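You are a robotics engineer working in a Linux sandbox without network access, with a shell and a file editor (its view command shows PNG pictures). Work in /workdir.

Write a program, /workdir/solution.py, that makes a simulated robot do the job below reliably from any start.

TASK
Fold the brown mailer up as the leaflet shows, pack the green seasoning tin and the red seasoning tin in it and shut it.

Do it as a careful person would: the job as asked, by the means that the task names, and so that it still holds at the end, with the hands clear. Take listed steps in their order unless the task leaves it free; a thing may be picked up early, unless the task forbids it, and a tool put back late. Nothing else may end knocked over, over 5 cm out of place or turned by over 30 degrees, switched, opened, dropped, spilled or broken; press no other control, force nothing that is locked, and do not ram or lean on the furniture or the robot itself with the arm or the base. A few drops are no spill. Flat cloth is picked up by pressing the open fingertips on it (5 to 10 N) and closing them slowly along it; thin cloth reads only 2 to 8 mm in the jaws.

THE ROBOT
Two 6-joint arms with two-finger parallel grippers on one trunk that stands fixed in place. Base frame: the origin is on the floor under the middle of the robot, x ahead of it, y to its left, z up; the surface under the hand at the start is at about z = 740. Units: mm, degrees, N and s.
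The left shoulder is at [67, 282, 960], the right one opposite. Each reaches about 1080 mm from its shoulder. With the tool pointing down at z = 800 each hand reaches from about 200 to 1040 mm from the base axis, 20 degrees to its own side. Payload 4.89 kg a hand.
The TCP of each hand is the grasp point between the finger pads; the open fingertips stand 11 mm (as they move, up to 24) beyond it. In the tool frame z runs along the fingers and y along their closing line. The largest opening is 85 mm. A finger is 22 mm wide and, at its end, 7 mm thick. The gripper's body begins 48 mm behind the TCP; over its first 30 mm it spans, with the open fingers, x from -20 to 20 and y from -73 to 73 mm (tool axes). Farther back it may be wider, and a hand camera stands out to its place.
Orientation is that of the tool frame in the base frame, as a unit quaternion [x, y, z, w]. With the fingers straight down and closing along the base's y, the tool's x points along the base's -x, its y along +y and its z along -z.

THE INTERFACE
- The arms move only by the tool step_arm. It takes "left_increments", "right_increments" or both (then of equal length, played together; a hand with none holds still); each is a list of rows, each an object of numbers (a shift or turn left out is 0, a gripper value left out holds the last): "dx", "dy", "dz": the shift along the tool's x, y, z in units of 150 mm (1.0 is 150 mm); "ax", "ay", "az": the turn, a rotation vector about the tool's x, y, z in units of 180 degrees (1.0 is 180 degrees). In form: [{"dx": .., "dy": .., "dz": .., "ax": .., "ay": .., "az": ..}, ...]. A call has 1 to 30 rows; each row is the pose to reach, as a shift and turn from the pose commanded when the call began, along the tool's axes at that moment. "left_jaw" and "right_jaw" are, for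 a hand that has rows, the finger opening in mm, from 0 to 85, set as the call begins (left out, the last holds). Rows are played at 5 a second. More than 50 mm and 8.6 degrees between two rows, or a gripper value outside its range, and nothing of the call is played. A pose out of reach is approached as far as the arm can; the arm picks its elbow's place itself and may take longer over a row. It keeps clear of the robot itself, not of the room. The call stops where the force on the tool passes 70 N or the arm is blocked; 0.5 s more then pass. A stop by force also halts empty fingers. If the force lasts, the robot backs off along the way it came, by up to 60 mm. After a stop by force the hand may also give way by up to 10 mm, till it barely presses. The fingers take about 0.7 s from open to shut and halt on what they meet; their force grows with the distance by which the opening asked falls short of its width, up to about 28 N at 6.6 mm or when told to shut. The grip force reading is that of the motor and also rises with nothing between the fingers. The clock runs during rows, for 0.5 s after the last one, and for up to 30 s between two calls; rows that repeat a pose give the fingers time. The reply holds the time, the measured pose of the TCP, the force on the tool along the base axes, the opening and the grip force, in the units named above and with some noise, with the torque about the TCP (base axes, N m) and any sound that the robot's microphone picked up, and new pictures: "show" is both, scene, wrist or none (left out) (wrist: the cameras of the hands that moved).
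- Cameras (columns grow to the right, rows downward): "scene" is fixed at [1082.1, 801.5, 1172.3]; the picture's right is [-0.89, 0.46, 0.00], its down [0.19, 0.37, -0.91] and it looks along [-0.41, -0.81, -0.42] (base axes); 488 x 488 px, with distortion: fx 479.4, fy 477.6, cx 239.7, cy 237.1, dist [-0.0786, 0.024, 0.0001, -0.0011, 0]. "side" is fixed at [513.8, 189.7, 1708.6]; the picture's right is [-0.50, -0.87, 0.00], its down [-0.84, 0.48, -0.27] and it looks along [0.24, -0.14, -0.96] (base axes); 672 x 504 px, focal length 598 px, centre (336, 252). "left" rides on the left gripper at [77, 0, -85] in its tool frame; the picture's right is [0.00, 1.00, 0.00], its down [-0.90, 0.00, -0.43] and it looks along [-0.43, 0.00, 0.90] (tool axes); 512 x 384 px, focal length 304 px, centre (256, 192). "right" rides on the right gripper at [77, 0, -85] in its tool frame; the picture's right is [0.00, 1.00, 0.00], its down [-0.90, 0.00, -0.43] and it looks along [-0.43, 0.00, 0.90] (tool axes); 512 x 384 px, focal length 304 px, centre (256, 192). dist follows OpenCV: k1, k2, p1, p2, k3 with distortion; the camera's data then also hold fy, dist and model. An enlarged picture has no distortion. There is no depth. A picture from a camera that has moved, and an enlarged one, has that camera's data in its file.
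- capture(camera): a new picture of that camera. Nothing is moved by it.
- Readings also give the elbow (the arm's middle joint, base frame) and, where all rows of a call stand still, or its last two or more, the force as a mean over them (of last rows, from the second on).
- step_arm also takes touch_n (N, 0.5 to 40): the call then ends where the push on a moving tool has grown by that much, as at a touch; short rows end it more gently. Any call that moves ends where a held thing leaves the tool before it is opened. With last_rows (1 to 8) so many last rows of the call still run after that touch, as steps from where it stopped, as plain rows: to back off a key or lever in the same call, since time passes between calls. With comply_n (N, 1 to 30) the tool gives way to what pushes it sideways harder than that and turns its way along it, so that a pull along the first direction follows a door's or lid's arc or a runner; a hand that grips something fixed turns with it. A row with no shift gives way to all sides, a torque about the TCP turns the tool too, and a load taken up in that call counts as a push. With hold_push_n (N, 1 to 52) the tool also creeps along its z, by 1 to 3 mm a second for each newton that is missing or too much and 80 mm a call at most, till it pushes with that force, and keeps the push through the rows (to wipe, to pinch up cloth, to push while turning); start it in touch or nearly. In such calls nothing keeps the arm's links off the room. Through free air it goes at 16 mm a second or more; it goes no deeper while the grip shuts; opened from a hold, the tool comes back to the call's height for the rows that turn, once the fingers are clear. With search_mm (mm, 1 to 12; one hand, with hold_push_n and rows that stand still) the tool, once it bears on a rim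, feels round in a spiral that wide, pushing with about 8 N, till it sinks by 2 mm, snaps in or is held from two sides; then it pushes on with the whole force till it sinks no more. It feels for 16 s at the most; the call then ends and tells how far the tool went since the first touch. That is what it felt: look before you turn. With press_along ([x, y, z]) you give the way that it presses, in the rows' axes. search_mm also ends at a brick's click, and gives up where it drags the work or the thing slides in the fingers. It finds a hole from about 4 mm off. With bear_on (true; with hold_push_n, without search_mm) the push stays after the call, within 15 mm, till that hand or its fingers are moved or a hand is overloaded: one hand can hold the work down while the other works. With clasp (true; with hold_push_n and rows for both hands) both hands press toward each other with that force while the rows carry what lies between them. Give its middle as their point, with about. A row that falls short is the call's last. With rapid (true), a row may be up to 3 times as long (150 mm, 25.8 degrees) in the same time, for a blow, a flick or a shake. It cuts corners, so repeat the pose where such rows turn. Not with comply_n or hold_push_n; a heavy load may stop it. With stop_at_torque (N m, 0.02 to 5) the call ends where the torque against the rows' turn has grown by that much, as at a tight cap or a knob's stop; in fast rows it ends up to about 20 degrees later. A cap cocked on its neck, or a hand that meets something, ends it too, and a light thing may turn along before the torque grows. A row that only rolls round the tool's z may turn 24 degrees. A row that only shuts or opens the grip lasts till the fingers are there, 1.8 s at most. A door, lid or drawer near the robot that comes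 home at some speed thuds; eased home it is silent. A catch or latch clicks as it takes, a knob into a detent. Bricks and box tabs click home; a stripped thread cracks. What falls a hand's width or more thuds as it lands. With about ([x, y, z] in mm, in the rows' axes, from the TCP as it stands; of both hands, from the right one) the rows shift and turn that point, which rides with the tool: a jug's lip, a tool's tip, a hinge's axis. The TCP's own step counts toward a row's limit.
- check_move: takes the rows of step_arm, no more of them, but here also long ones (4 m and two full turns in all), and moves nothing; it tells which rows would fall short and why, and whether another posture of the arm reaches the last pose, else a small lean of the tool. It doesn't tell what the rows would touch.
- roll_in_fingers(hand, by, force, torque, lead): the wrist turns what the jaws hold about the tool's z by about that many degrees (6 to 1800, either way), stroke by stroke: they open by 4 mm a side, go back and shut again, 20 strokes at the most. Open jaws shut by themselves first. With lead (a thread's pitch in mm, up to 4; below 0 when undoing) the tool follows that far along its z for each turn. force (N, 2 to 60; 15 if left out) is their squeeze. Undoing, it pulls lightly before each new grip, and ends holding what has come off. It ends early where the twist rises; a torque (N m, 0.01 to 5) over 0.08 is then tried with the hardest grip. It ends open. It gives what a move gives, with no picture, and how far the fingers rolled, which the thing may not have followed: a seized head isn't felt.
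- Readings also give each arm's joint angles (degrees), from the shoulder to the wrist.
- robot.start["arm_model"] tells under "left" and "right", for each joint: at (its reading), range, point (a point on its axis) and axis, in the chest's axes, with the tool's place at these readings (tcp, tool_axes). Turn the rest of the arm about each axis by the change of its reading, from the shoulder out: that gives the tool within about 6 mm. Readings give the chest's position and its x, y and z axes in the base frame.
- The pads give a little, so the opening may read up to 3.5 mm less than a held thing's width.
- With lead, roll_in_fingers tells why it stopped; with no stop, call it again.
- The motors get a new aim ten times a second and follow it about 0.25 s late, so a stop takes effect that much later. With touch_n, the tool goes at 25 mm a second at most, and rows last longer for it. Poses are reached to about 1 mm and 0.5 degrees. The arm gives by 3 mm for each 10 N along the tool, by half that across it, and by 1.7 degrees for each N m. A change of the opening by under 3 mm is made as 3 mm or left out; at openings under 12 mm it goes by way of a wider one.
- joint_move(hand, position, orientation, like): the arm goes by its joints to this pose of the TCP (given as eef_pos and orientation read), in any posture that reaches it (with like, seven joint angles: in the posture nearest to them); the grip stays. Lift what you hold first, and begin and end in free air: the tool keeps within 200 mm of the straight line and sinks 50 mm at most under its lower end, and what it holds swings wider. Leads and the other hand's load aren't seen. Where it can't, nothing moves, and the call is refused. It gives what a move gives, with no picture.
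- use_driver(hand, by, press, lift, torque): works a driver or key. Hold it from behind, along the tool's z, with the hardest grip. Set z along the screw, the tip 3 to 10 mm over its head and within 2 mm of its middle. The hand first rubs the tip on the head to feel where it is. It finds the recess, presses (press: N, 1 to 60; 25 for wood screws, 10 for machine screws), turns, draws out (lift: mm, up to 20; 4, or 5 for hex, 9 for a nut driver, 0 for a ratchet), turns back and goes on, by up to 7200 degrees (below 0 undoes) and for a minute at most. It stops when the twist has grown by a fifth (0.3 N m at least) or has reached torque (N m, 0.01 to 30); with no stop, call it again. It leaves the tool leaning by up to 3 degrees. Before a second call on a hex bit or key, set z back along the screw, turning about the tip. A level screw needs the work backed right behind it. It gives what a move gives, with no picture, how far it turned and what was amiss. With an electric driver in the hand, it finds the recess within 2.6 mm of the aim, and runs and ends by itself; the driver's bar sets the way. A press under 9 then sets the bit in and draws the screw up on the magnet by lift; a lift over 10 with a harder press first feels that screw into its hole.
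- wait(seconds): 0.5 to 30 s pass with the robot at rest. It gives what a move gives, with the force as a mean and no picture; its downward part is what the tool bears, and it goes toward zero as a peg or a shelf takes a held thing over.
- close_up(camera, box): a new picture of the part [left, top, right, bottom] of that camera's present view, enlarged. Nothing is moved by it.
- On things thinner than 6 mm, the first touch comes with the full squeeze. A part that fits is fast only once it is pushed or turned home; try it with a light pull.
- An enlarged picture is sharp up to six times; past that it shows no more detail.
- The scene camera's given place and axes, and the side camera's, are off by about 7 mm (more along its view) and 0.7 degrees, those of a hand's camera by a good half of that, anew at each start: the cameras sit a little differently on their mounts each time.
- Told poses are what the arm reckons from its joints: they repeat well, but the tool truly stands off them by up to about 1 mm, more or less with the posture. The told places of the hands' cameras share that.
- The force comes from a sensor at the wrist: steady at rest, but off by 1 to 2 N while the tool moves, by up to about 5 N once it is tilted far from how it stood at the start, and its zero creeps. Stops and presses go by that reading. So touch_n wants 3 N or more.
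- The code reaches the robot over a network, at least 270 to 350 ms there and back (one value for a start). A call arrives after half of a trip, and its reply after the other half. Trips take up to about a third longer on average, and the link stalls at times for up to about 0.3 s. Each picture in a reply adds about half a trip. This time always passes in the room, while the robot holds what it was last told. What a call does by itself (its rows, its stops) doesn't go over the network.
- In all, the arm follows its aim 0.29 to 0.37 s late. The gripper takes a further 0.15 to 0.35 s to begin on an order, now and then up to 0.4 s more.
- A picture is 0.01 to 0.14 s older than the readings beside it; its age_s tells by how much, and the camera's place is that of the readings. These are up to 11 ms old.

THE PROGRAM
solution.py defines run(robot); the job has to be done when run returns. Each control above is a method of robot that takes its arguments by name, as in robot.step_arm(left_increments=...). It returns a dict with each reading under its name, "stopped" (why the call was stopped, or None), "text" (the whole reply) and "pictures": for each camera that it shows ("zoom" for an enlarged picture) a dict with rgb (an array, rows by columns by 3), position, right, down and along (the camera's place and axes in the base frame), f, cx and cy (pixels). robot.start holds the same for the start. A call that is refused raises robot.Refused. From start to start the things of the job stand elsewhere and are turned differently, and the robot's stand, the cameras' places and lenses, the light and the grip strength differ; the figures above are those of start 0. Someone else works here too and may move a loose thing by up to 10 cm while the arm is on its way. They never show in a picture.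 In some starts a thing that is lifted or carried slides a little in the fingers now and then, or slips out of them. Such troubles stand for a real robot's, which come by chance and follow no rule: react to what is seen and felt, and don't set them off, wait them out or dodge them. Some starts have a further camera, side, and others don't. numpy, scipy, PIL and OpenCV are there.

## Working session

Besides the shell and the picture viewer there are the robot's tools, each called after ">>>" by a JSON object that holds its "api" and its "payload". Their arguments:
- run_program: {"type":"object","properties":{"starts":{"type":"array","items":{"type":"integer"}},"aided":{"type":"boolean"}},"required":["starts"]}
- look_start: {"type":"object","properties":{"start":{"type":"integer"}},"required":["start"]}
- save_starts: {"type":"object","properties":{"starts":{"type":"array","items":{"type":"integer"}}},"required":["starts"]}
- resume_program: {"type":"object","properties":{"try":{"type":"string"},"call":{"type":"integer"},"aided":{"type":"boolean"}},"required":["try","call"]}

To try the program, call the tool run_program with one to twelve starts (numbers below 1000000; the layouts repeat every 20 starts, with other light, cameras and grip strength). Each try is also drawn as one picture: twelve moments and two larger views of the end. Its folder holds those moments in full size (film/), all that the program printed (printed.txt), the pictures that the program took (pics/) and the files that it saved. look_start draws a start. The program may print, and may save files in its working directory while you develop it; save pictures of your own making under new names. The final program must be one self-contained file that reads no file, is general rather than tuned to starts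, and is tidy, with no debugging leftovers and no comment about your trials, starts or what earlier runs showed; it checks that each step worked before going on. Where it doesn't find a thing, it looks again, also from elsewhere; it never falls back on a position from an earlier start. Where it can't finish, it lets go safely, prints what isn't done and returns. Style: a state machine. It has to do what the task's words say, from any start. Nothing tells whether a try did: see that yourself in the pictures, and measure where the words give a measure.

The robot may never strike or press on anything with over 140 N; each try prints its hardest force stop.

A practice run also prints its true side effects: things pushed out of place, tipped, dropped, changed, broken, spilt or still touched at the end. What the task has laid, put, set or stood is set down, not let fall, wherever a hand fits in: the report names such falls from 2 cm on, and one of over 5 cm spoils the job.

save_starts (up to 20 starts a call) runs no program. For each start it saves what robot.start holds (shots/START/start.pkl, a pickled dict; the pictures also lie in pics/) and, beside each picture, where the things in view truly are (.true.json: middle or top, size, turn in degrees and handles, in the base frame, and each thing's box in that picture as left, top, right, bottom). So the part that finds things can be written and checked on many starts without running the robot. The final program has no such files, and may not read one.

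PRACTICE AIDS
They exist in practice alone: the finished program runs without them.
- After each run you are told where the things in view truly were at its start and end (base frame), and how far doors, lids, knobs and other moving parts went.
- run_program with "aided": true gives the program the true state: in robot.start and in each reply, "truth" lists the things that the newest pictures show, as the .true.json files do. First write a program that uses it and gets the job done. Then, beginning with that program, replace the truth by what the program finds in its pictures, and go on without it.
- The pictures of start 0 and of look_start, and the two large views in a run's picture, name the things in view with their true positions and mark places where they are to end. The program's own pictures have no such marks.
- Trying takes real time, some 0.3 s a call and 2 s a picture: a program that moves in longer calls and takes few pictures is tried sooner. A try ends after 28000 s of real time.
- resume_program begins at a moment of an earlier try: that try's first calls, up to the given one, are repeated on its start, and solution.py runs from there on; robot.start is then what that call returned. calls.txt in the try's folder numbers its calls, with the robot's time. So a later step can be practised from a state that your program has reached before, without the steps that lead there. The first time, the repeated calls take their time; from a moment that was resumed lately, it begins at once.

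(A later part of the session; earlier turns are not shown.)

```bash
cd /workdir && cat src/a_geom.py src/b_arm.py
```

```text
"""Fold a roll-end mailer from its flat blank, pack two tins in it and shut it.

Lengths are in mm, angles in degrees, forces in N, and poses are 4 x 4 matrices.
"""
import itertools

import cv2
import numpy as np
from scipy import ndimage
from scipy.spatial.transform import Rotation

X, Y, Z = np.eye(3)
HANDS = ("left", "right")
TABLE = 740.0


class Trouble(Exception):
    """A step did not work out."""


# ---------------------------------------------------------------- geometry

def vec(*values):
    return np.array(values, float)


def unit(v):
    return np.asarray(v, float) / np.linalg.norm(v)


def sin(degrees):
    return np.sin(np.radians(degrees))


def cos(degrees):
    return np.cos(np.radians(degrees))


def wrap(degrees):
    return (degrees + 180.0) % 360.0 - 180.0


def other(hand):
    return "right" if hand == "left" else "left"


def shift(*offset):
    """A pose that only shifts."""
    pose = np.eye(4)
    pose[:3, 3] = offset if len(offset) == 3 else offset[0]
    return pose


def turn(axis, degrees, point=(0.0, 0.0, 0.0)):
    """A pose that turns about an axis through a point."""
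    x, y, z = unit(axis)
    cross = np.array([[0, -z, y], [z, 0, -x], [-y, x, 0]])
    pose = np.eye(4)
    pose[:3, :3] += sin(degrees) * cross + (1 - cos(degrees)) * cross @ cross
    pose[:3, 3] = np.asarray(point, float) - pose[:3, :3] @ point
    return pose


def lying(spots, height=TABLE):
    """The pose, or poses, of a thing that lies at (x, y, yaw)."""
    spots = np.asarray(spots, float)
    poses = np.zeros(spots.shape[:-1] + (4, 4)) + shift(0, 0, height)
    c, s = cos(spots[..., 2]), sin(spots[..., 2])
    poses[..., 0, 0], poses[..., 0, 1], poses[..., 1, 0], poses[..., 1, 1] = c, -s, s, c
    poses[..., :2, 3] = spots[..., :2]
    return poses


def spot_of(pose):
    return vec(pose[0, 3], pose[1, 3], np.degrees(np.arctan2(pose[1, 0], pose[0, 0])))


def gap(a, b):
    """The distance and the angle between two poses."""
    spin = np.clip((np.trace(a[:3, :3].T @ b[:3, :3]) - 1) / 2, -1, 1)
    return np.linalg.norm(a[:3, 3] - b[:3, 3]), np.degrees(np.arccos(spin))


def place(pose, points):
    """Points of a frame, seen from outside. With several poses, one set of points for each."""
    origin = pose[..., :3, 3] if pose.ndim == 2 else pose[..., None, :3, 3]
    return np.asarray(points, float) @ np.swapaxes(pose[..., :3, :3], -1, -2) + origin


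def inverse(pose):
    return np.linalg.inv(pose)


def between(a, b, step, angle):
    """Poses that lead evenly from a to b (without a), at most step and angle apart."""
    spin = Rotation.from_matrix(a[:3, :3].T @ b[:3, :3]).as_rotvec()
    span = b[:3, 3] - a[:3, 3]
    count = int(np.ceil(max(np.linalg.norm(span) / step, np.degrees(np.linalg.norm(spin)) / angle, 0.5)))
    poses = []
    for part in np.arange(1, count + 1) / count:
        pose = shift(a[:3, 3] + span * part)
        pose[:3, :3] = a[:3, :3] @ Rotation.from_rotvec(spin * part).as_matrix()
        poses.append(pose)
    return poses


def block(pose, low, high):
    """An obstacle: the box between two corners in a frame."""
    low, high = np.asarray(low, float), np.asarray(high, float)
    return inverse(pose @ shift((low + high) / 2)), abs(high - low) / 2


def distance(points, blocks):
    """How far each point is from the nearest block."""
    nearest = np.full(points.shape[:-1], 1e6, np.float32)
    flat = points.reshape(-1, 3).astype(np.float32)
    for back, half in blocks:
        over = np.abs(flat @ back[:3, :3].T.astype(np.float32) + back[:3, 3].astype(np.float32))
        over = np.maximum(over - half.astype(np.float32), 0)
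        nearest = np.minimum(nearest, np.einsum("ij,ij->i", over, over).reshape(nearest.shape))
    return np.sqrt(nearest)


# ---------------------------------------------------------------- arms and hands

TRUNK = block(np.eye(4), (-150, -560, 0), (150, 560, 920))


def tip_reach(opening):
    """How far the fingertips stand beyond the TCP at this opening."""
    return 24.2 - 57.0 * (0.9949 - np.sqrt(1 - (opening / 114.0 - 0.101) ** 2))


def tool(point, along, camera, opening=0.0, x=0.0, y=0.0):
    """The TCP pose that puts the spot (x, y) of the fingertips' plane at a point.

    The fingers run in the direction `along`, and the hand's camera lies on the side of `camera`.
    """
    along = unit(along)
    closing = unit(np.cross(along, camera))
    pose = np.eye(4)
    pose[:3, :3] = np.column_stack([np.cross(closing, along), closing, along])
    pose[:3, 3] = np.asarray(point, float) - pose[:3, :3] @ vec(x, y, tip_reach(opening))
    return pose


def hand_balls(opening):
    """Balls (x, y, z, radius) that make up a hand, in its tool frame."""
    tip, half = tip_reach(opening), opening / 2
    pairs = [(0, half + 4, tip - 11, 12), (0, half + 7, tip - 30, 13), (0, half + 21, tip - 51, 15),
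             (0, half / 2 + 6, tip - 60, 20), (0, 46 + opening / 7, -60, 18), (0, 16, -74, 28),
             (-40, 10, -99, 24), (80, 10, -96, 25)]
    singles = [(52, 0, -108, 16), (0, 0, -120, 45), (0, 0, -165, 45), (0, 0, -205, 45)]
    return np.array([(x, side * y, z, r) for x, y, z, r in pairs for side in (-1, 1)] + singles, float)


class Arm:
    """Kinematics of one arm in its elbow-up posture."""

    LINK_BALLS = [(0, 0.0, 70), (0, 0.25, 55), (0, 0.5, 55), (0, 0.75, 55), (1, 0.0, 70), (2, 0.0, 62), (2, 0.25, 45),
                  (2, 0.5, 45), (2, 0.75, 45), (3, 0.0, 60), (4, 0.0, 60), (4, 1.0, 60)]

    def __init__(self, start, hand):
        model = start["arm_model"][hand]
        points = np.array(model["point"]) + start["chest position"]
        normal = vec(*model["axis"][1])
        self.side = 1.0 if hand == "left" else -1.0
        self.base = points[0]
        self.limits = np.delete(np.array(model["range"]), 2, axis=0)
        in_plane = points - np.outer((points - self.base) @ normal, normal)
        self.upper = np.linalg.norm(in_plane[3] - in_plane[1])
        self.fore = np.linalg.norm(in_plane[4] - in_plane[3])
        self.offset = (points[6] - self.base) @ normal
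        tcp = vec(*model["tcp"]) + start["chest position"]
        along = np.cross(normal, model["axis"][5]) * self.side
        self.length = (tcp - points[5]) @ along
        self.wrist = (tcp - points[5]) @ vec(*model["axis"][5]) * self.side

    def solve(self, poses):
        """Joint angles (n x 6) for TCP poses, and the room left to the arm's limits (about mm)."""
        poses = np.asarray(poses).reshape(-1, 4, 4)
        along, x_axis = poses[:, :3, 2], poses[:, :3, 0]
        centre = poses[:, :3, 3] - self.length * along - self.base
        radius = np.maximum(np.hypot(centre[:, 0], centre[:, 1]), abs(self.offset) + 1e-6)
        heading = np.arctan2(centre[:, 1], centre[:, 0]) - np.arcsin(self.offset / radius)
        out = np.stack([np.cos(heading), np.sin(heading), 0 * heading], 1)
        normal = np.cross(Z, out)
        link = np.cross(along, normal)
        link /= np.linalg.norm(link, axis=1, keepdims=True) + 1e-9
        wrist = centre - self.wrist * link
        r, h = (wrist * out).sum(1), wrist[:, 2]
        span = np.hypot(r, h)
        bend = np.arccos(np.clip((span ** 2 - self.upper ** 2 - self.fore ** 2) / (2 * self.upper * self.fore), -1, 1))
        lean = np.arctan2(r, h) - np.arctan2(self.fore * np.sin(bend), self.upper + self.fore * np.cos(bend))
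        pitch = np.arctan2(link[:, 2], (link * out).sum(1))
        swing = np.arccos(np.clip(-self.side * (along * normal).sum(1), -1, 1))
        roll = self.side * np.arctan2((np.cross(link, x_axis) * along).sum(1), -(link * x_axis).sum(1))
        joints = np.degrees(np.stack([-self.side * heading, lean, bend, lean + bend + pitch, swing, roll], 1))
        slack = np.minimum(joints - self.limits[:, 0], self.limits[:, 1] - joints)
        slack[:, 2] = self.limits[2, 1] - joints[:, 2]
        slack[:, 4] = 75.0 - abs(joints[:, 4] - 90.0)
        near = np.minimum(radius - 260.0, centre[:, 0] - 150.0)
        return joints, np.min([2.5 * slack.min(1), self.upper + self.fore - span, near], axis=0)

    def frames(self, joints):
        """TCP poses (n x 4 x 4) and the ends of the links (n x 6 x 3) for joint angles."""
        heading, lean, bend, pitch, swing, roll = np.asarray(joints).reshape(-1, 6).T[:, :, None]
        out = cos(heading) * X - self.side * sin(heading) * Y
        normal = np.cross(Z, out)
        elbow = self.upper * (sin(lean) * out + cos(lean) * Z)
        fore = elbow + self.fore * (sin(lean + bend) * out + cos(lean + bend) * Z)
        link = cos(pitch - lean - bend) * out + sin(pitch - lean - bend) * Z
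        aside = self.offset * normal
        centre = fore + aside + self.wrist * link
        along = sin(swing) * np.cross(normal, link) - self.side * cos(swing) * normal
        x_axis = self.side * sin(roll) * np.cross(along, link) - cos(roll) * link
        poses = np.zeros((len(out), 4, 4)) + np.eye(4)
        poses[:, :3] = np.stack([x_axis, np.cross(along, x_axis), along, self.base + centre + self.length * along], 2)
        return poses, np.stack([aside, elbow + aside, elbow, fore, fore + aside, centre], 1) + self.base

    def balls(self, joints, hand):
        """Centres (n x k x 3) and radii (k) of the balls of the hand and then of the arm."""
        poses, ends = self.frames(joints)
        links = np.stack([ends[:, k] * (1 - part) + ends[:, k + 1] * part for k, part, _ in self.LINK_BALLS], 1)
        return np.concatenate([place(poses, hand[:, :3]), links], 1), np.r_[hand[:, 3], [b[2] for b in self.LINK_BALLS]]


def apart(centres, radii, others, their_radii):
    """The clearance between two sets of balls, for each of the first set's n places."""
    squares = (centres ** 2).sum(-1)[..., None] + (others ** 2).sum(-1)[..., None, :]
    squares = squares - 2 * centres @ np.swapaxes(others, -1, -2)
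    return (np.sqrt(np.maximum(squares, 0)) - radii[:, None] - their_radii).min((-1, -2))


class Rig:
    """The two hands: their moves, their readings and their cameras."""

    MARGIN = 28.0

    def __init__(self, robot):
        self.robot = robot
        self.readings = dict(robot.start)
        self.arms = {hand: Arm(robot.start, hand) for hand in HANDS}
        self.aim = {hand: self.pose(hand) for hand in HANDS}
        self.load = {hand: np.zeros((0, 4)) for hand in HANDS}
        self.random = np.random.default_rng(0)

    def call(self, control, **arguments):
        try:
            reply = getattr(self.robot, control)(**arguments)
        except self.robot.Refused as refusal:
            raise Trouble(f"the robot refused a move ({refusal})")
        self.readings.update(reply)
        return reply

    def pose(self, hand):
        pose = shift(self.readings[hand + "_eef_pos"])
        pose[:3, :3] = Rotation.from_quat(self.readings[hand + "_orientation"]).as_matrix()
        return pose

    def force(self, hand):
        return vec(*self.readings[hand + "_contact_force"])

    def opening(self, hand):
        return float(np.clip(self.readings[hand + "_grip_width"], 0, 85))

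    def joints(self, hand):
        return np.delete(self.readings[hand + "_joint angles"], 2)

    def balls(self, hand):
        """The balls of an arm as it stands."""
        centres, radii = self.arms[hand].balls(self.joints(hand), hand_balls(self.opening(hand)))
        return centres[0], radii

    def wait(self, seconds):
        self.call("wait", seconds=seconds)

    def move(self, hand, poses, step=40.0, angle=8.0, jaw=None, **options):
        """Lead the TCP through poses. Returns why it stopped short, or None."""
        rows = []
        for pose in np.asarray(poses).reshape(-1, 4, 4):
            rows += between(rows[-1] if rows else self.aim[hand], pose, step, angle)
        if jaw is not None:
            options[hand + "_jaw"] = float(jaw)
        for _ in range(len(rows) // 30 + 6):
            part, increments = rows[:30], []
            for change in inverse(self.aim[hand]) @ np.array(part):
                amounts = np.r_[change[:3, 3] / 150, Rotation.from_matrix(change[:3, :3]).as_rotvec() / np.pi]
                increments.append(dict(zip(("dx", "dy", "dz", "ax", "ay", "az"), amounts.tolist())))
            reply = self.call("step_arm", **{hand + "_increments": increments}, **options)
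            stop = reply["stopped"] or ("out of reach" if "out of reach" in reply["text"] else None)
            self.aim[hand] = self.pose(hand) if stop or "hold_push_n" in options else part[-1]
            if stop and "left the tool" in stop and not len(self.load[hand]):
                rows = rows[int(np.argmin([sum(gap(self.aim[hand], row)) for row in part])):]
                rows = between(self.aim[hand], rows[0], step, angle) + rows[1:]
                continue
            rows = rows[30:]
            if stop or not rows:
                return stop
        return stop

    def go(self, hand, poses, **options):
        """A move that has to arrive."""
        stop = self.move(hand, poses, **options)
        if stop:
            raise Trouble(f"the {hand} hand was stopped: {stop}")

    def go_by(self, hand, offset, **options):
        self.go(hand, shift(offset) @ self.aim[hand], **options)

    def jaw(self, hand, opening, rows=5):
        self.move(hand, [self.aim[hand]] * rows, jaw=opening)

    def touch(self, hand, depth, force=3.5):
        """Feel downward. Tells whether something was met."""
        return self.move(hand, shift(-depth * Z) @ self.aim[hand], step=1.5, touch_n=force) is not None

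    def push(self, hand, poses, force, direction, **options):
        """Lead the TCP through poses while it keeps pushing in a direction."""
        along = (self.aim[hand][:3, :3].T @ direction).tolist()
        return self.move(hand, poses, hold_push_n=force, press_along=along, **options)

    def bear(self, hand, force):
        """Press down, and keep pressing while the other hand works."""
        for _ in range(3):
            self.push(hand, [self.aim[hand]] * 8, force, -Z, bear_on=True)
            if self.force(hand)[2] > 0.7 * force:
                return
        raise Trouble(f"the {hand} hand finds nothing to press on")

    def unload(self, hand, rise=6.0):
        """Take the push off, and find out where the freed hand is aimed."""
        for _ in range(4):
            self.move(hand, [shift(rise * Z) @ self.aim[hand]] * 2)
            if self.force(hand)[2] < 5:
                break
        self.aim[hand] = self.pose(hand)

    def clearance(self, hand, joints, opening, blocks):
        """How far the arm keeps from the table, the blocks and the other arm at these joint angles."""
        shape = np.vstack([hand_balls(opening), self.load[hand]])
        centres, radii = self.arms[hand].balls(joints, shape)
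        free = np.minimum(distance(centres, blocks), centres[..., 2] - TABLE) - radii
        trunk = distance(centres[:, :len(shape)], [TRUNK]) - shape[:, 3]
        return np.min([free.min(1), trunk.min(1), apart(centres, radii, *self.balls(other(hand))) - 15], axis=0)

    def route(self, hand, goal, opening, blocks):
        """The shortest of many ways by two stops that keeps clear, as four sets of joint angles."""
        arm, count = self.arms[hand], 400
        ends = np.array([self.aim[hand], goal])
        joints, room = arm.solve(ends)
        if room[1] < 0:
            raise Trouble(f"a pose is out of the {hand} arm's reach")
        amount = self.random.uniform(0, 1, (count, 1, 1)) ** 0.7
        amount[0] = 0
        stops = np.tile(ends, (count, 1, 1, 1))
        stops[..., :3, 3] += amount * (self.random.normal(0, 1, (count, 2, 3)) * (70, 70, 20)
                                       + self.random.uniform(0, 380, (count, 2, 1)) * Z
                                       - self.random.uniform(-30, 130, (count, 2, 1)) * ends[:, :3, 2])
        middle, room = arm.solve(stops)
        ways = np.concatenate([np.tile(joints[0], (count, 1, 1)), middle.reshape(-1, 2, 6),
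                               np.tile(joints[1], (count, 1, 1))], 1)
        ways = ways[(room.reshape(-1, 2).min(1) > 5) | (amount.ravel() == 0)]
        ways = ways[np.argsort(np.linalg.norm(np.diff(ways, axis=1)[..., :3], axis=2).sum(1))]
        given = self.clearance(hand, joints, opening, blocks)
        parts = np.linspace(0, 1, 15)[1:, None]
        best = (-np.inf, None)
        for batch in np.array_split(ways, max(1, len(ways) // 16)):
            dense = (batch[:, :-1, None] * (1 - parts) + batch[:, 1:, None] * parts).reshape(-1, 6)
            off = np.linalg.norm(arm.frames(dense)[0][:, None, :3, 3] - ends[:, :3, 3], axis=2)
            wanted = np.minimum(self.MARGIN, (given - 2 + 0.25 * off).min(1))
            spare = (self.clearance(hand, dense, opening, blocks) - wanted).reshape(len(batch), -1).min(1)
            if spare.max() >= 0:
                return batch[np.argmax(spare >= 0)]
            best = max(best, (spare.max(), batch[spare.argmax()]), key=lambda entry: entry[0])
        if best[0] < -20:
            raise Trouble(f"the {hand} hand finds no clear way")
        return best[1]

    def transfer(self, hand, goal, blocks, jaw=None, step=45.0):
        """Go to a pose through free air."""
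        way = self.route(hand, goal, max(self.opening(hand), jaw or 0), blocks)
        poses = []
        for a, b in zip(way[:-1], way[1:]):
            count = int(np.ceil(max(abs(b - a)[:3].max() / 4, abs(b - a).max() / 6)))
            poses += list(self.arms[hand].frames(np.linspace(a, b, count + 1))[0][1:])
        self.go(hand, poses[:-1] + [goal, goal], step=step, jaw=jaw)
        if gap(self.pose(hand), goal)[0] > 1.5:
            self.aim[hand] = self.pose(hand)
            self.go(hand, [goal, goal])
```

```bash
cd /workdir && cat dev/c_mailer.py dev/x_bot.py dev/p1.py
```

```text
CARD = 3.0


def mirrored(half):
    """A symmetric outline from its right half."""
    return half + [(-x, y) for x, y in reversed(half)]


def blank_panels():
    """name: (parent, a point on the crease, the way out from it, outline), as the blank lies flat.

    The mailer's frame has x to the right, y towards the lid and its origin on the table under the floor's middle.
    """
    panels = {
        "floor": (None, (0, 0), Y, mirrored([(93.3, -54), (93.3, 54)])),
        "front": ("floor", (0, -54), -Y, mirrored([(0.1, -107), (7, -110), (10, -117), (90, -117), (90, -54)])),
        "back": ("floor", (0, 54), Y, mirrored([(90, 54), (90, 117)])),
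        "lid": ("back", (0, 117), Y, mirrored([(82.3, 117), (82.3, 221.5)])),
        "tuck": ("lid", (0, 221.5), Y, mirrored([(77, 221.5), (77, 257.5), (74.3, 267.5), (67, 274.8), (57, 277.5)])),
    }
    ear = [(90, 57), (135, 57), (139.5, 61), (139.5, 98.5), (115, 113), (90, 115)]
    inner = [(163.2, 51.3), (223.5, 48.5), (223.5, 38), (226, 37), (226, 20), (223.5, 19)]
    wing = [(82.3, 118.5), (94.3, 122), (104.3, 128.3), (114.3, 137), (124.3, 149), (135.4, 162), (135.4, 195), (82.3, 213.5)]
    for side in (-1, 1):
        for name, parent, crease, outline in (
                ("front ear", "front", 90, [(x, -y) for x, y in ear]),
                ("back ear", "back", 90, ear),
                ("outer", "floor", 93.3, [(93.3, 55.5), (156.3, 55.5), (156.3, -55.5), (93.3, -55.5)]),
                ("top", ("outer", side), 156.3, [(156.3, 51.3), (163.2, 51.3), (163.2, -51.3), (156.3, -51.3)]),
                ("inner", ("top", side), 163.2, inner + [(x, -y) for x, y in reversed(inner)]),
                ("wing", "lid", 82.3, wing)):
            panels[name, side] = (parent, (side * crease, 0), side * X, [(side * x, y) for x, y in outline])
    return panels


PANELS = blank_panels()


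def panel_poses(angles):
    """Where each panel has gone from its flat place, for these fold angles."""
    poses = {}
    for name, (parent, crease, out, _) in PANELS.items():
        fold = turn(np.cross(out, Z), angles.get(name, 0.0), (*crease, CARD / 2))
        poses[name] = poses[parent] @ fold if parent else np.eye(4)
    return poses


np.set_printoptions(precision=1, suppress=True, linewidth=200)
class Bot:
    def __init__(s, robot):
        s.r = robot; s.truth = {}; s.cams = {}; s.n = -1; s.fresh = []
        s.take(robot.start)
        s.cmd = {h: s.meas(h) for h in HANDS}
        s.arm = {h: Arm(START, h) for h in HANDS}
    def take(s, r):
        s.last = {**getattr(s, "last", {}), **r}; s.n += 1
        s.cams.update(r.get('pictures', {}))
        if 'truth' in r:
            s.fresh = r['truth']
            for t in r['truth']: s.truth[t['name']] = t
        return r
    def meas(s, h):
        P = shift(s.last[h + '_eef_pos']); P[:3, :3] = Rotation.from_quat(s.last[h + '_orientation']).as_matrix(); return P
    def F(s, h): return vec(*s.last[h + '_contact_force'])
    def rows(s, h, poses):
        out = []
        for P in poses:
            D = inverse(s.cmd[h]) @ P
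            out.append(dict(zip(('dx', 'dy', 'dz', 'ax', 'ay', 'az'), map(float, (*D[:3, 3] / 150, *Rotation.from_matrix(D[:3, :3]).as_rotvec() / np.pi)))))
        return out
    quiet = False
    def go(s, h, poses, step=40, ang=8, jaw=None, retry=True, **kw):
        if isinstance(poses, np.ndarray) and poses.ndim == 2: poses = [poses]
        pts = []; a = s.cmd[h]
        for P in poses: pts += between(a, P, step, ang); a = P
        q, room, _ = s.arm[h].solve(pts); a_end = pts[-1]
        if room.min() < 3: print('?? room', h, room.min().round(), q[room.argmin()])
        while pts:
            part, pts = pts[:30], pts[30:]
            a = {h + '_increments': s.rows(h, part)}; a.update(kw)
            if jaw is not None: a[h + '_jaw'] = float(jaw)
            r = s.take(s.r.step_arm(**a))
            extra = [l for l in r['text'].split('\n') if not l.startswith(('clock', 'left_', 'right_', 'chest', 'left joints', 'right joints', 'stops so far'))]
            if extra and not s.quiet and 'as much as was asked' not in extra[0]: print('!!', s.n, h, extra)
            if r['stopped'] or 'hold_push_n' in kw or 'out of reach' in r['text']:
                s.cmd[h] = s.meas(h)
                if r['stopped'] and 'left the tool' in r['text'] and 'touch_n' not in kw and retry: pts = between(s.cmd[h], a_end, step, ang)
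                elif r['stopped']: break
            else: s.cmd[h] = part[-1]
        return r
    def by(s, h, d, **kw): return s.go(h, shift(d) @ s.cmd[h], **kw)
    def fly(s, h, P, up=1000, jaw=None):
        """rise, cross in joint space, come down"""
        A = s.cmd[h]; a = shift(0, 0, max(0, up - A[2, 3])) @ A; b = shift(0, 0, max(0, up - P[2, 3])) @ P
        q = s.arm[h].solve([a, b])[0]
        n = int(max(2, abs(q[1] - q[0]).max() / 6))
        ea = a @ inverse(s.arm[h].pose(q[0]))
        return s.go(h, [a] + [s.arm[h].pose(q[0] + (q[1] - q[0]) * t) for t in np.linspace(0, 1, n + 1)[1:-1]] + [b, P], jaw=jaw)
    def jaw(s, h, w, n=3, **kw): return s.go(h, [s.cmd[h]] * n, jaw=w, **kw)
    def cap(s, c): return s.take(s.r.capture(camera=c))
    def wait(s, t): return s.take(s.r.wait(seconds=t))
    def press(s, h, force, d=-Z, far=30):
        s.by(h, d * far, step=2, touch_n=3.5); s.go(h, [shift(d * (force - 1) / 2.3) @ s.cmd[h]] * 2)
    def zoom(s, c, P, half=60):
        p = s.cams[c] if c in s.cams else s.cap(c)['pictures'][c]
        d = P - p['position']; u = p['cx'] + p['f'] * (d @ p['right']) / (d @ p['along']); v = p['cy'] + p['f'] * (d @ p['down']) / (d @ p['along'])
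        H, W = p['rgb'].shape[:2]; hh = half * H / W
        u = np.clip(u, half, W - half); v = np.clip(v, hh, H - hh)
        return s.take(s.r.close_up(camera=c, box=[int(u - half), int(v - hh), int(u + half), int(v + hh)]))
    def angles(s):
        short = lambda n: ''.join(w[0].upper() if w in ('left', 'right') else w[:2] for w in n[13:].split())
        return ' '.join('%s=%.0f' % (short(t['name']), t['now']) for t in sorted(s.fresh, key=lambda t: t['name']) if 'now' in t and abs(t['now']) > 1.5)
    def box(s):
        t = s.truth['brown mailer']; return shift(t['centre'][0], t['centre'][1], 740) @ turn(Z, t['yaw'])
    def say(s, what, h=None):
        t = s.truth['brown mailer']
        print(what, '#%d' % s.n, s.angles(), [round(v) for v in t['centre']], round(t['yaw']), 'tilt', t['tilt'], s.box()[:3, :3].T @ s.F(h) if h else '')
L,R=HANDS
def rel(b,h,B): return place(inverse(B),b.meas(h)[:3,3])
def hold(b,B,x=190,tilt=50,force=25):
    P=B@tool((x,0,18),(-sin(tilt),0,-cos(tilt)),Y,70,x=-11)
    b.fly(R,P,jaw=70); b.press(R,force); b.say('held',R)
def side_face(B,point,push,opening,cam=-1,lean=0):
    """vertical hand whose x face looks along push; cam=+1 camera leads"""
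    push=unit(push); along=-Z*cos(lean)+push*sin(lean)
    closing=np.cross(along,push*cam)
    return B@tool(point,along,closing,opening,x=11*cam)
def arc(hinge,out,length,th,r2=None,lag=12):
    """tip corner for a vertical pusher at wall angle th"""
    n=out*sin(th)-Z*cos(th); d=out*cos(th)+Z*sin(th)
    if th<=90:
        p=hinge+d*length+n*1.5
        return p-Z*lag*np.clip((th-30)/60,0,1)
    return hinge+d*(length-lag)+n*1.5
def find_edge(b,B,edge,push,opening,cam=-1,up=900):
    b.fly(L,side_face(B,edge-push*8+Z*12,push,opening,cam),up=up,jaw=opening)
    b.by(L,-Z*25,step=2,touch_n=3.5); b.wait(0.5); f=b.F(L)[2]; P=b.meas(L)
    b.go(L,[shift(0,0,f/2.3*0+0.2)@P]*2); b.say('down f=%.1f'%f,L); print(rel(b,L,B))
    b.by(L,B[:3,:3]@push*16,step=1.5,touch_n=3); b.wait(0.5); b.say('edge',L); print(rel(b,L,B))
def drag(b,h,P,move,force=12,w=70):
    b.fly(h,P,jaw=w,up=900); b.press(h,force); A=b.cmd[h]
    b.go(h,move@A,step=15,ang=4); b.say('dragged',h); b.by(h,Z*80)
def bear(b,h,force,n=8,d=-Z):
    a=b.cmd[h][:3,:3].T@d
    b.go(h,[b.cmd[h]]*n,hold_push_n=force,bear_on=True,press_along=[float(v) for v in a])
def push(b,h,poses,force,d,**kw):
    a=b.cmd[h][:3,:3].T@d
    return b.go(h,poses,hold_push_n=force,press_along=[float(v) for v in a],**kw)
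def touch(b,h,far=30,d=-Z,n=3.5):
    b.by(h,d*far,step=1.5,touch_n=n)
def hold_at(b,h,P,w,force=30,up=900):
    b.fly(h,shift(0,0,15)@P,jaw=w,up=up); touch(b,h); bear(b,h,force)
def corner(hinge,out,length,th):
    return hinge+(out*cos(th)+Z*sin(th))*length+(out*sin(th)-Z*cos(th))*1.5

def lift(b,h,B,hinge,out,length,w,top,force,cam=-1,up=900,rate=3):
    D=-B[:3,:3]@out; at=lambda p: side_face(B,p,-out,w,cam)
    e=corner(hinge,out,length,0)
    b.fly(h,at(e+out*7+Z*6),up=up,jaw=w); touch(b,h,14)
    z=rel(b,h,B)[2]-tip_reach(w)+0.7
    b.go(h,[at(e+out*6+Z*z)]*2); push(b,h,[b.cmd[h]]*7,force,D)
    A=b.cmd[h]; n=int(top*length/57/rate)
    push(b,h,[shift(B[:3,:3]@(corner(hinge,out,length,t)-e))@A for t in list(np.linspace(0,top,n+1)[1:])+[top]],force,D)
    b.go(h,[at(corner(hinge,out,length+8,top)),at(e+out*12+Z*length*sin(top)*0.7)],step=8); b.say('off')
    return at
def floor_hold(b,h,B,x,y,tilt,cam_y,force=35,up=900):
    s=1 if h==R else -1
    along=vec(-s*sin(tilt),0,-cos(tilt)); closing=np.cross(along,Y*cam_y)
    hold_at(b,h,B@tool((x,y,3),along,closing,0,y=-6.5*np.sign(closing[2])),0,force,up)
def ang(b,name): return b.truth['brown mailer '+name]['now']
def slide(b,h,G):
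    for k in range(6):
        B=b.box(); E=G@inverse(B); d=G[:3,3]-B[:3,3]; a=np.degrees(np.arctan2(E[1,0],E[0,0]))
        if np.linalg.norm(d)<8 and abs(a)<2: break
        g=1.25; p=place(B,(0,15,0))-d*0.12; p[2]=758
        b.fly(h,tool(p,-Z,-B[:3,0],80),jaw=80,up=820); touch(b,h,n=4)
        A=b.cmd[h]; goal=shift(d*g)@turn(Z,a*g,B[:3,3])@A
        for j in range(5):
            goal[2,3]=b.cmd[h][2,3]; b.quiet=True
            r=b.go(h,[b.cmd[h]]*2+[goal],step=15,ang=3,hold_push_n=15,retry=False); b.quiet=False
            if not r['stopped']: break
        b.quiet=True; b.by(h,Z*50); b.quiet=False; b.say('slid')
def front(b,h,peak=155):
    o=other(h); s=1 if o==R else -1; B=b.box()
    b.fly(h,side_face(B,(0,-130,120),Y,34),up=850,jaw=34)
    floor_hold(b,o,B,45*s,25,50,1,up=850); B=b.box()
    H=vec(35*s,-54,1.5); out=-Y
    lift(b,h,B,H,out,63,34,38,16,up=800); t0=ang(b,'front wall')
    B=b.box(); H=vec(-25*s,-54,1.5); at=lambda p: side_face(B,p,-out,34); D=-B[:3,:3]@out
    c=corner(H,out,63,t0); b.go(h,[at(c+out*10+Z*10),at(c+out*5-Z*10)]); push(b,h,[b.cmd[h]]*5,8,D); A=b.cmd[h]
    push(b,h,[shift(B[:3,:3]@(corner(H,out,63,t)-c))@A for t in list(np.linspace(t0,55,8)[1:])+[55]],8,D)
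    b.go(h,[at(corner(H,out,63,t)-Z*l) for t,l in ((62,10),(70,10),(80,11),(90,12))]+[at(corner(H,out,51,t)) for t in np.linspace(100,peak,9)]+[at(corner(H,out,51,peak))]*2); b.say('over',h)
    b.go(h,[at(corner(H,out,51,t)) for t in list(range(140,99,-8))+list(range(97,69,-3))]+[at(corner(H,out,51,70)+out*10)]); b.by(h,Z*80); b.say('free')
def edge_of(b,names,lengths,y0=54):
    t=0; p=vec(y0,1.5)
    for n,l in zip(names,lengths):
        t+=ang(b,n); p=p+l*vec(cos(t),sin(t))
    return p
def ear_pose(side,end,wall,phi,tilt,yaw,rho=33,r=28):
    name=(('front','back')[end>0]+' ear',side); A={'front':wall,'back':wall,name:phi}
    T=panel_poses(A)[name]
    n=-T[:3,2]; p=place(T,(side*(90+rho),end*(54+r),0))
    up=vec(side*cos(yaw)*sin(tilt),-end*sin(yaw)*sin(tilt),cos(tilt))
    P=tool(p,-up,np.cross(up,Z))
    c=np.array([(x,y,24.2) for x in (-11,11) for y in (-6.5,6.5)]+[(x,y,12) for x in (-11,11) for y in (-13,13)])
    return shift(n*-((place(P,c)-p)@n).min())@P,A
EAR=((-30,45,-15),(-15,45,-15),(0,45,-15),(30,45,0),(60,40,10),(90,35,30),(120,30,50),(150,25,70),(165,25,75))
def tr(b):
    A={}
    for n in PANELS:
        if n=='floor': continue
        full={'front':'front wall','back':'back wall','lid':'lid','tuck':'tuck flap'}.get(n) or ('left ','right ')[n[1]>0]+{'outer':'outer wall','top':'wall top','inner':'inner wall','wing':'lid wing'}.get(n[0],n[0])
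        A[n]=b.truth.get('brown mailer '+full,{}).get('now',0)
    return A
def ear_at(side,end,wall,phi,up,cam,rho=33,r=28):
    name=(('front','back')[end>0]+' ear',side); T=panel_poses({'front':wall,'back':wall,name:phi})[name]
    n=-T[:3,2]; p=place(T,(side*(90+rho),end*(54+r),0))
    P=tool(p,-up,np.cross(-up,cam))
    c=np.array([(x,y,24.2) for x in (-11,11) for y in (-6.5,6.5)]+[(x,y,z) for x in (-11,11) for y in (-13,13) for z in (12,-8)])
    return shift(n*-((place(P,c)-p)@n).min())@P
def ears_way(side,end,wall):
    if end>0: return [ear_pose(side,1,wall,*a)[0] for a in EAR]
    out=[]
    for phi,tilt,fw in ((-35,12,15),(-15,12,15),(0,12,15),(30,14,10),(60,16,3),(90,18,0),(120,20,-3),(145,22,-6),(168,22,-8)):
        out.append(ear_at(side,-1,wall,phi,unit(vec(side*sin(tilt),-sin(fw),1)),side*X,rho=32,r=24))
    return out
def chain_tip(b,side):
    A=tr(b); T=panel_poses(A)['inner',side]; return place(T,(side*223.5,0,0))
def astride(B,side,x,z,w,y=0,lean=15):
    """x: where the leading finger's pad face is"""
    along=vec(0,sin(lean),-cos(lean))
    return B@tool((side*(x+w/2),y,z),along,np.cross(along,-Y),w)
def back_over(b,h,B,peak=155,r=78):
    at=lambda t,r,lean: side_face(B,corner(vec(-20,54,1.5),Y,r,t),-Y,34,-1,lean)
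    b.go(h,[at(*a) for a in ((95,150,30),(97,110,32),(98,r+5,32))],step=15,ang=4); b.say('low',h)
    b.go(h,[at(*a) for a in ((108,r,25),(125,r,12),(140,r,3),(peak,r-2,0),(peak,r-2,0),(peak,r-2,0))],step=12,ang=4); b.cap('side'); b.say('over',h)
    b.go(h,[at(*a) for a in ((140,r,3),(125,r,12),(108,r,25),(90,r,35),(76,r,42),(66,r+10,45))],step=10,ang=5); b.cap('side'); b.say('off',h)
def ears(b,h,side):
    B=b.box(); way=[B@ear_pose(side,1,80,*a)[0] for a in EAR[:-1]+((158,25,72),)]
    b.go(h,[shift(B[:3,:3]@vec(side*60,30,40))@way[0],way[0]],jaw=0)
    b.go(h,way[1:]+way[-1:],step=12,ang=7); b.say('ear',h)
    b.go(h,way[-2:5:-1],step=12,ang=7); b.by(h,B[:3,:3]@vec(side*15,0,70))
    way=[B@P for P in ears_way(side,-1,80)]
    b.go(h,[shift(0,0,70)@way[0],way[0]])
    b.go(h,way[1:]+way[-1:],step=12); b.say('ear',h)
    b.go(h,way[-2:4:-1],step=12); b.by(h,Z*70); b.cap('side'); b.say('ears',h)
def chain_up(b,h,side,w=20):
    B=b.box(); o=X*side
    lift(b,h,B,vec(160*side,0,1.5),o,63.5,w,50,12,cam=-1,up=850); B=b.box()
    at=lambda x,z,lean: side_face(B,(x*side,0,z),-o,w,-1,lean)
    st=lambda t,r,lean: at(93.3+r*cos(t),1.5+r*sin(t),lean)
    b.go(h,[at(231,20,0),at(229,6,8)])
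    b.go(h,[at(219,6,8),st(8,121,8),st(16,117,8),st(25,113,5),st(35,108,0)],step=5)
    b.go(h,[st(t,104,0) for t in (45,55,65,75,85)],step=12); b.say('85',h)
```

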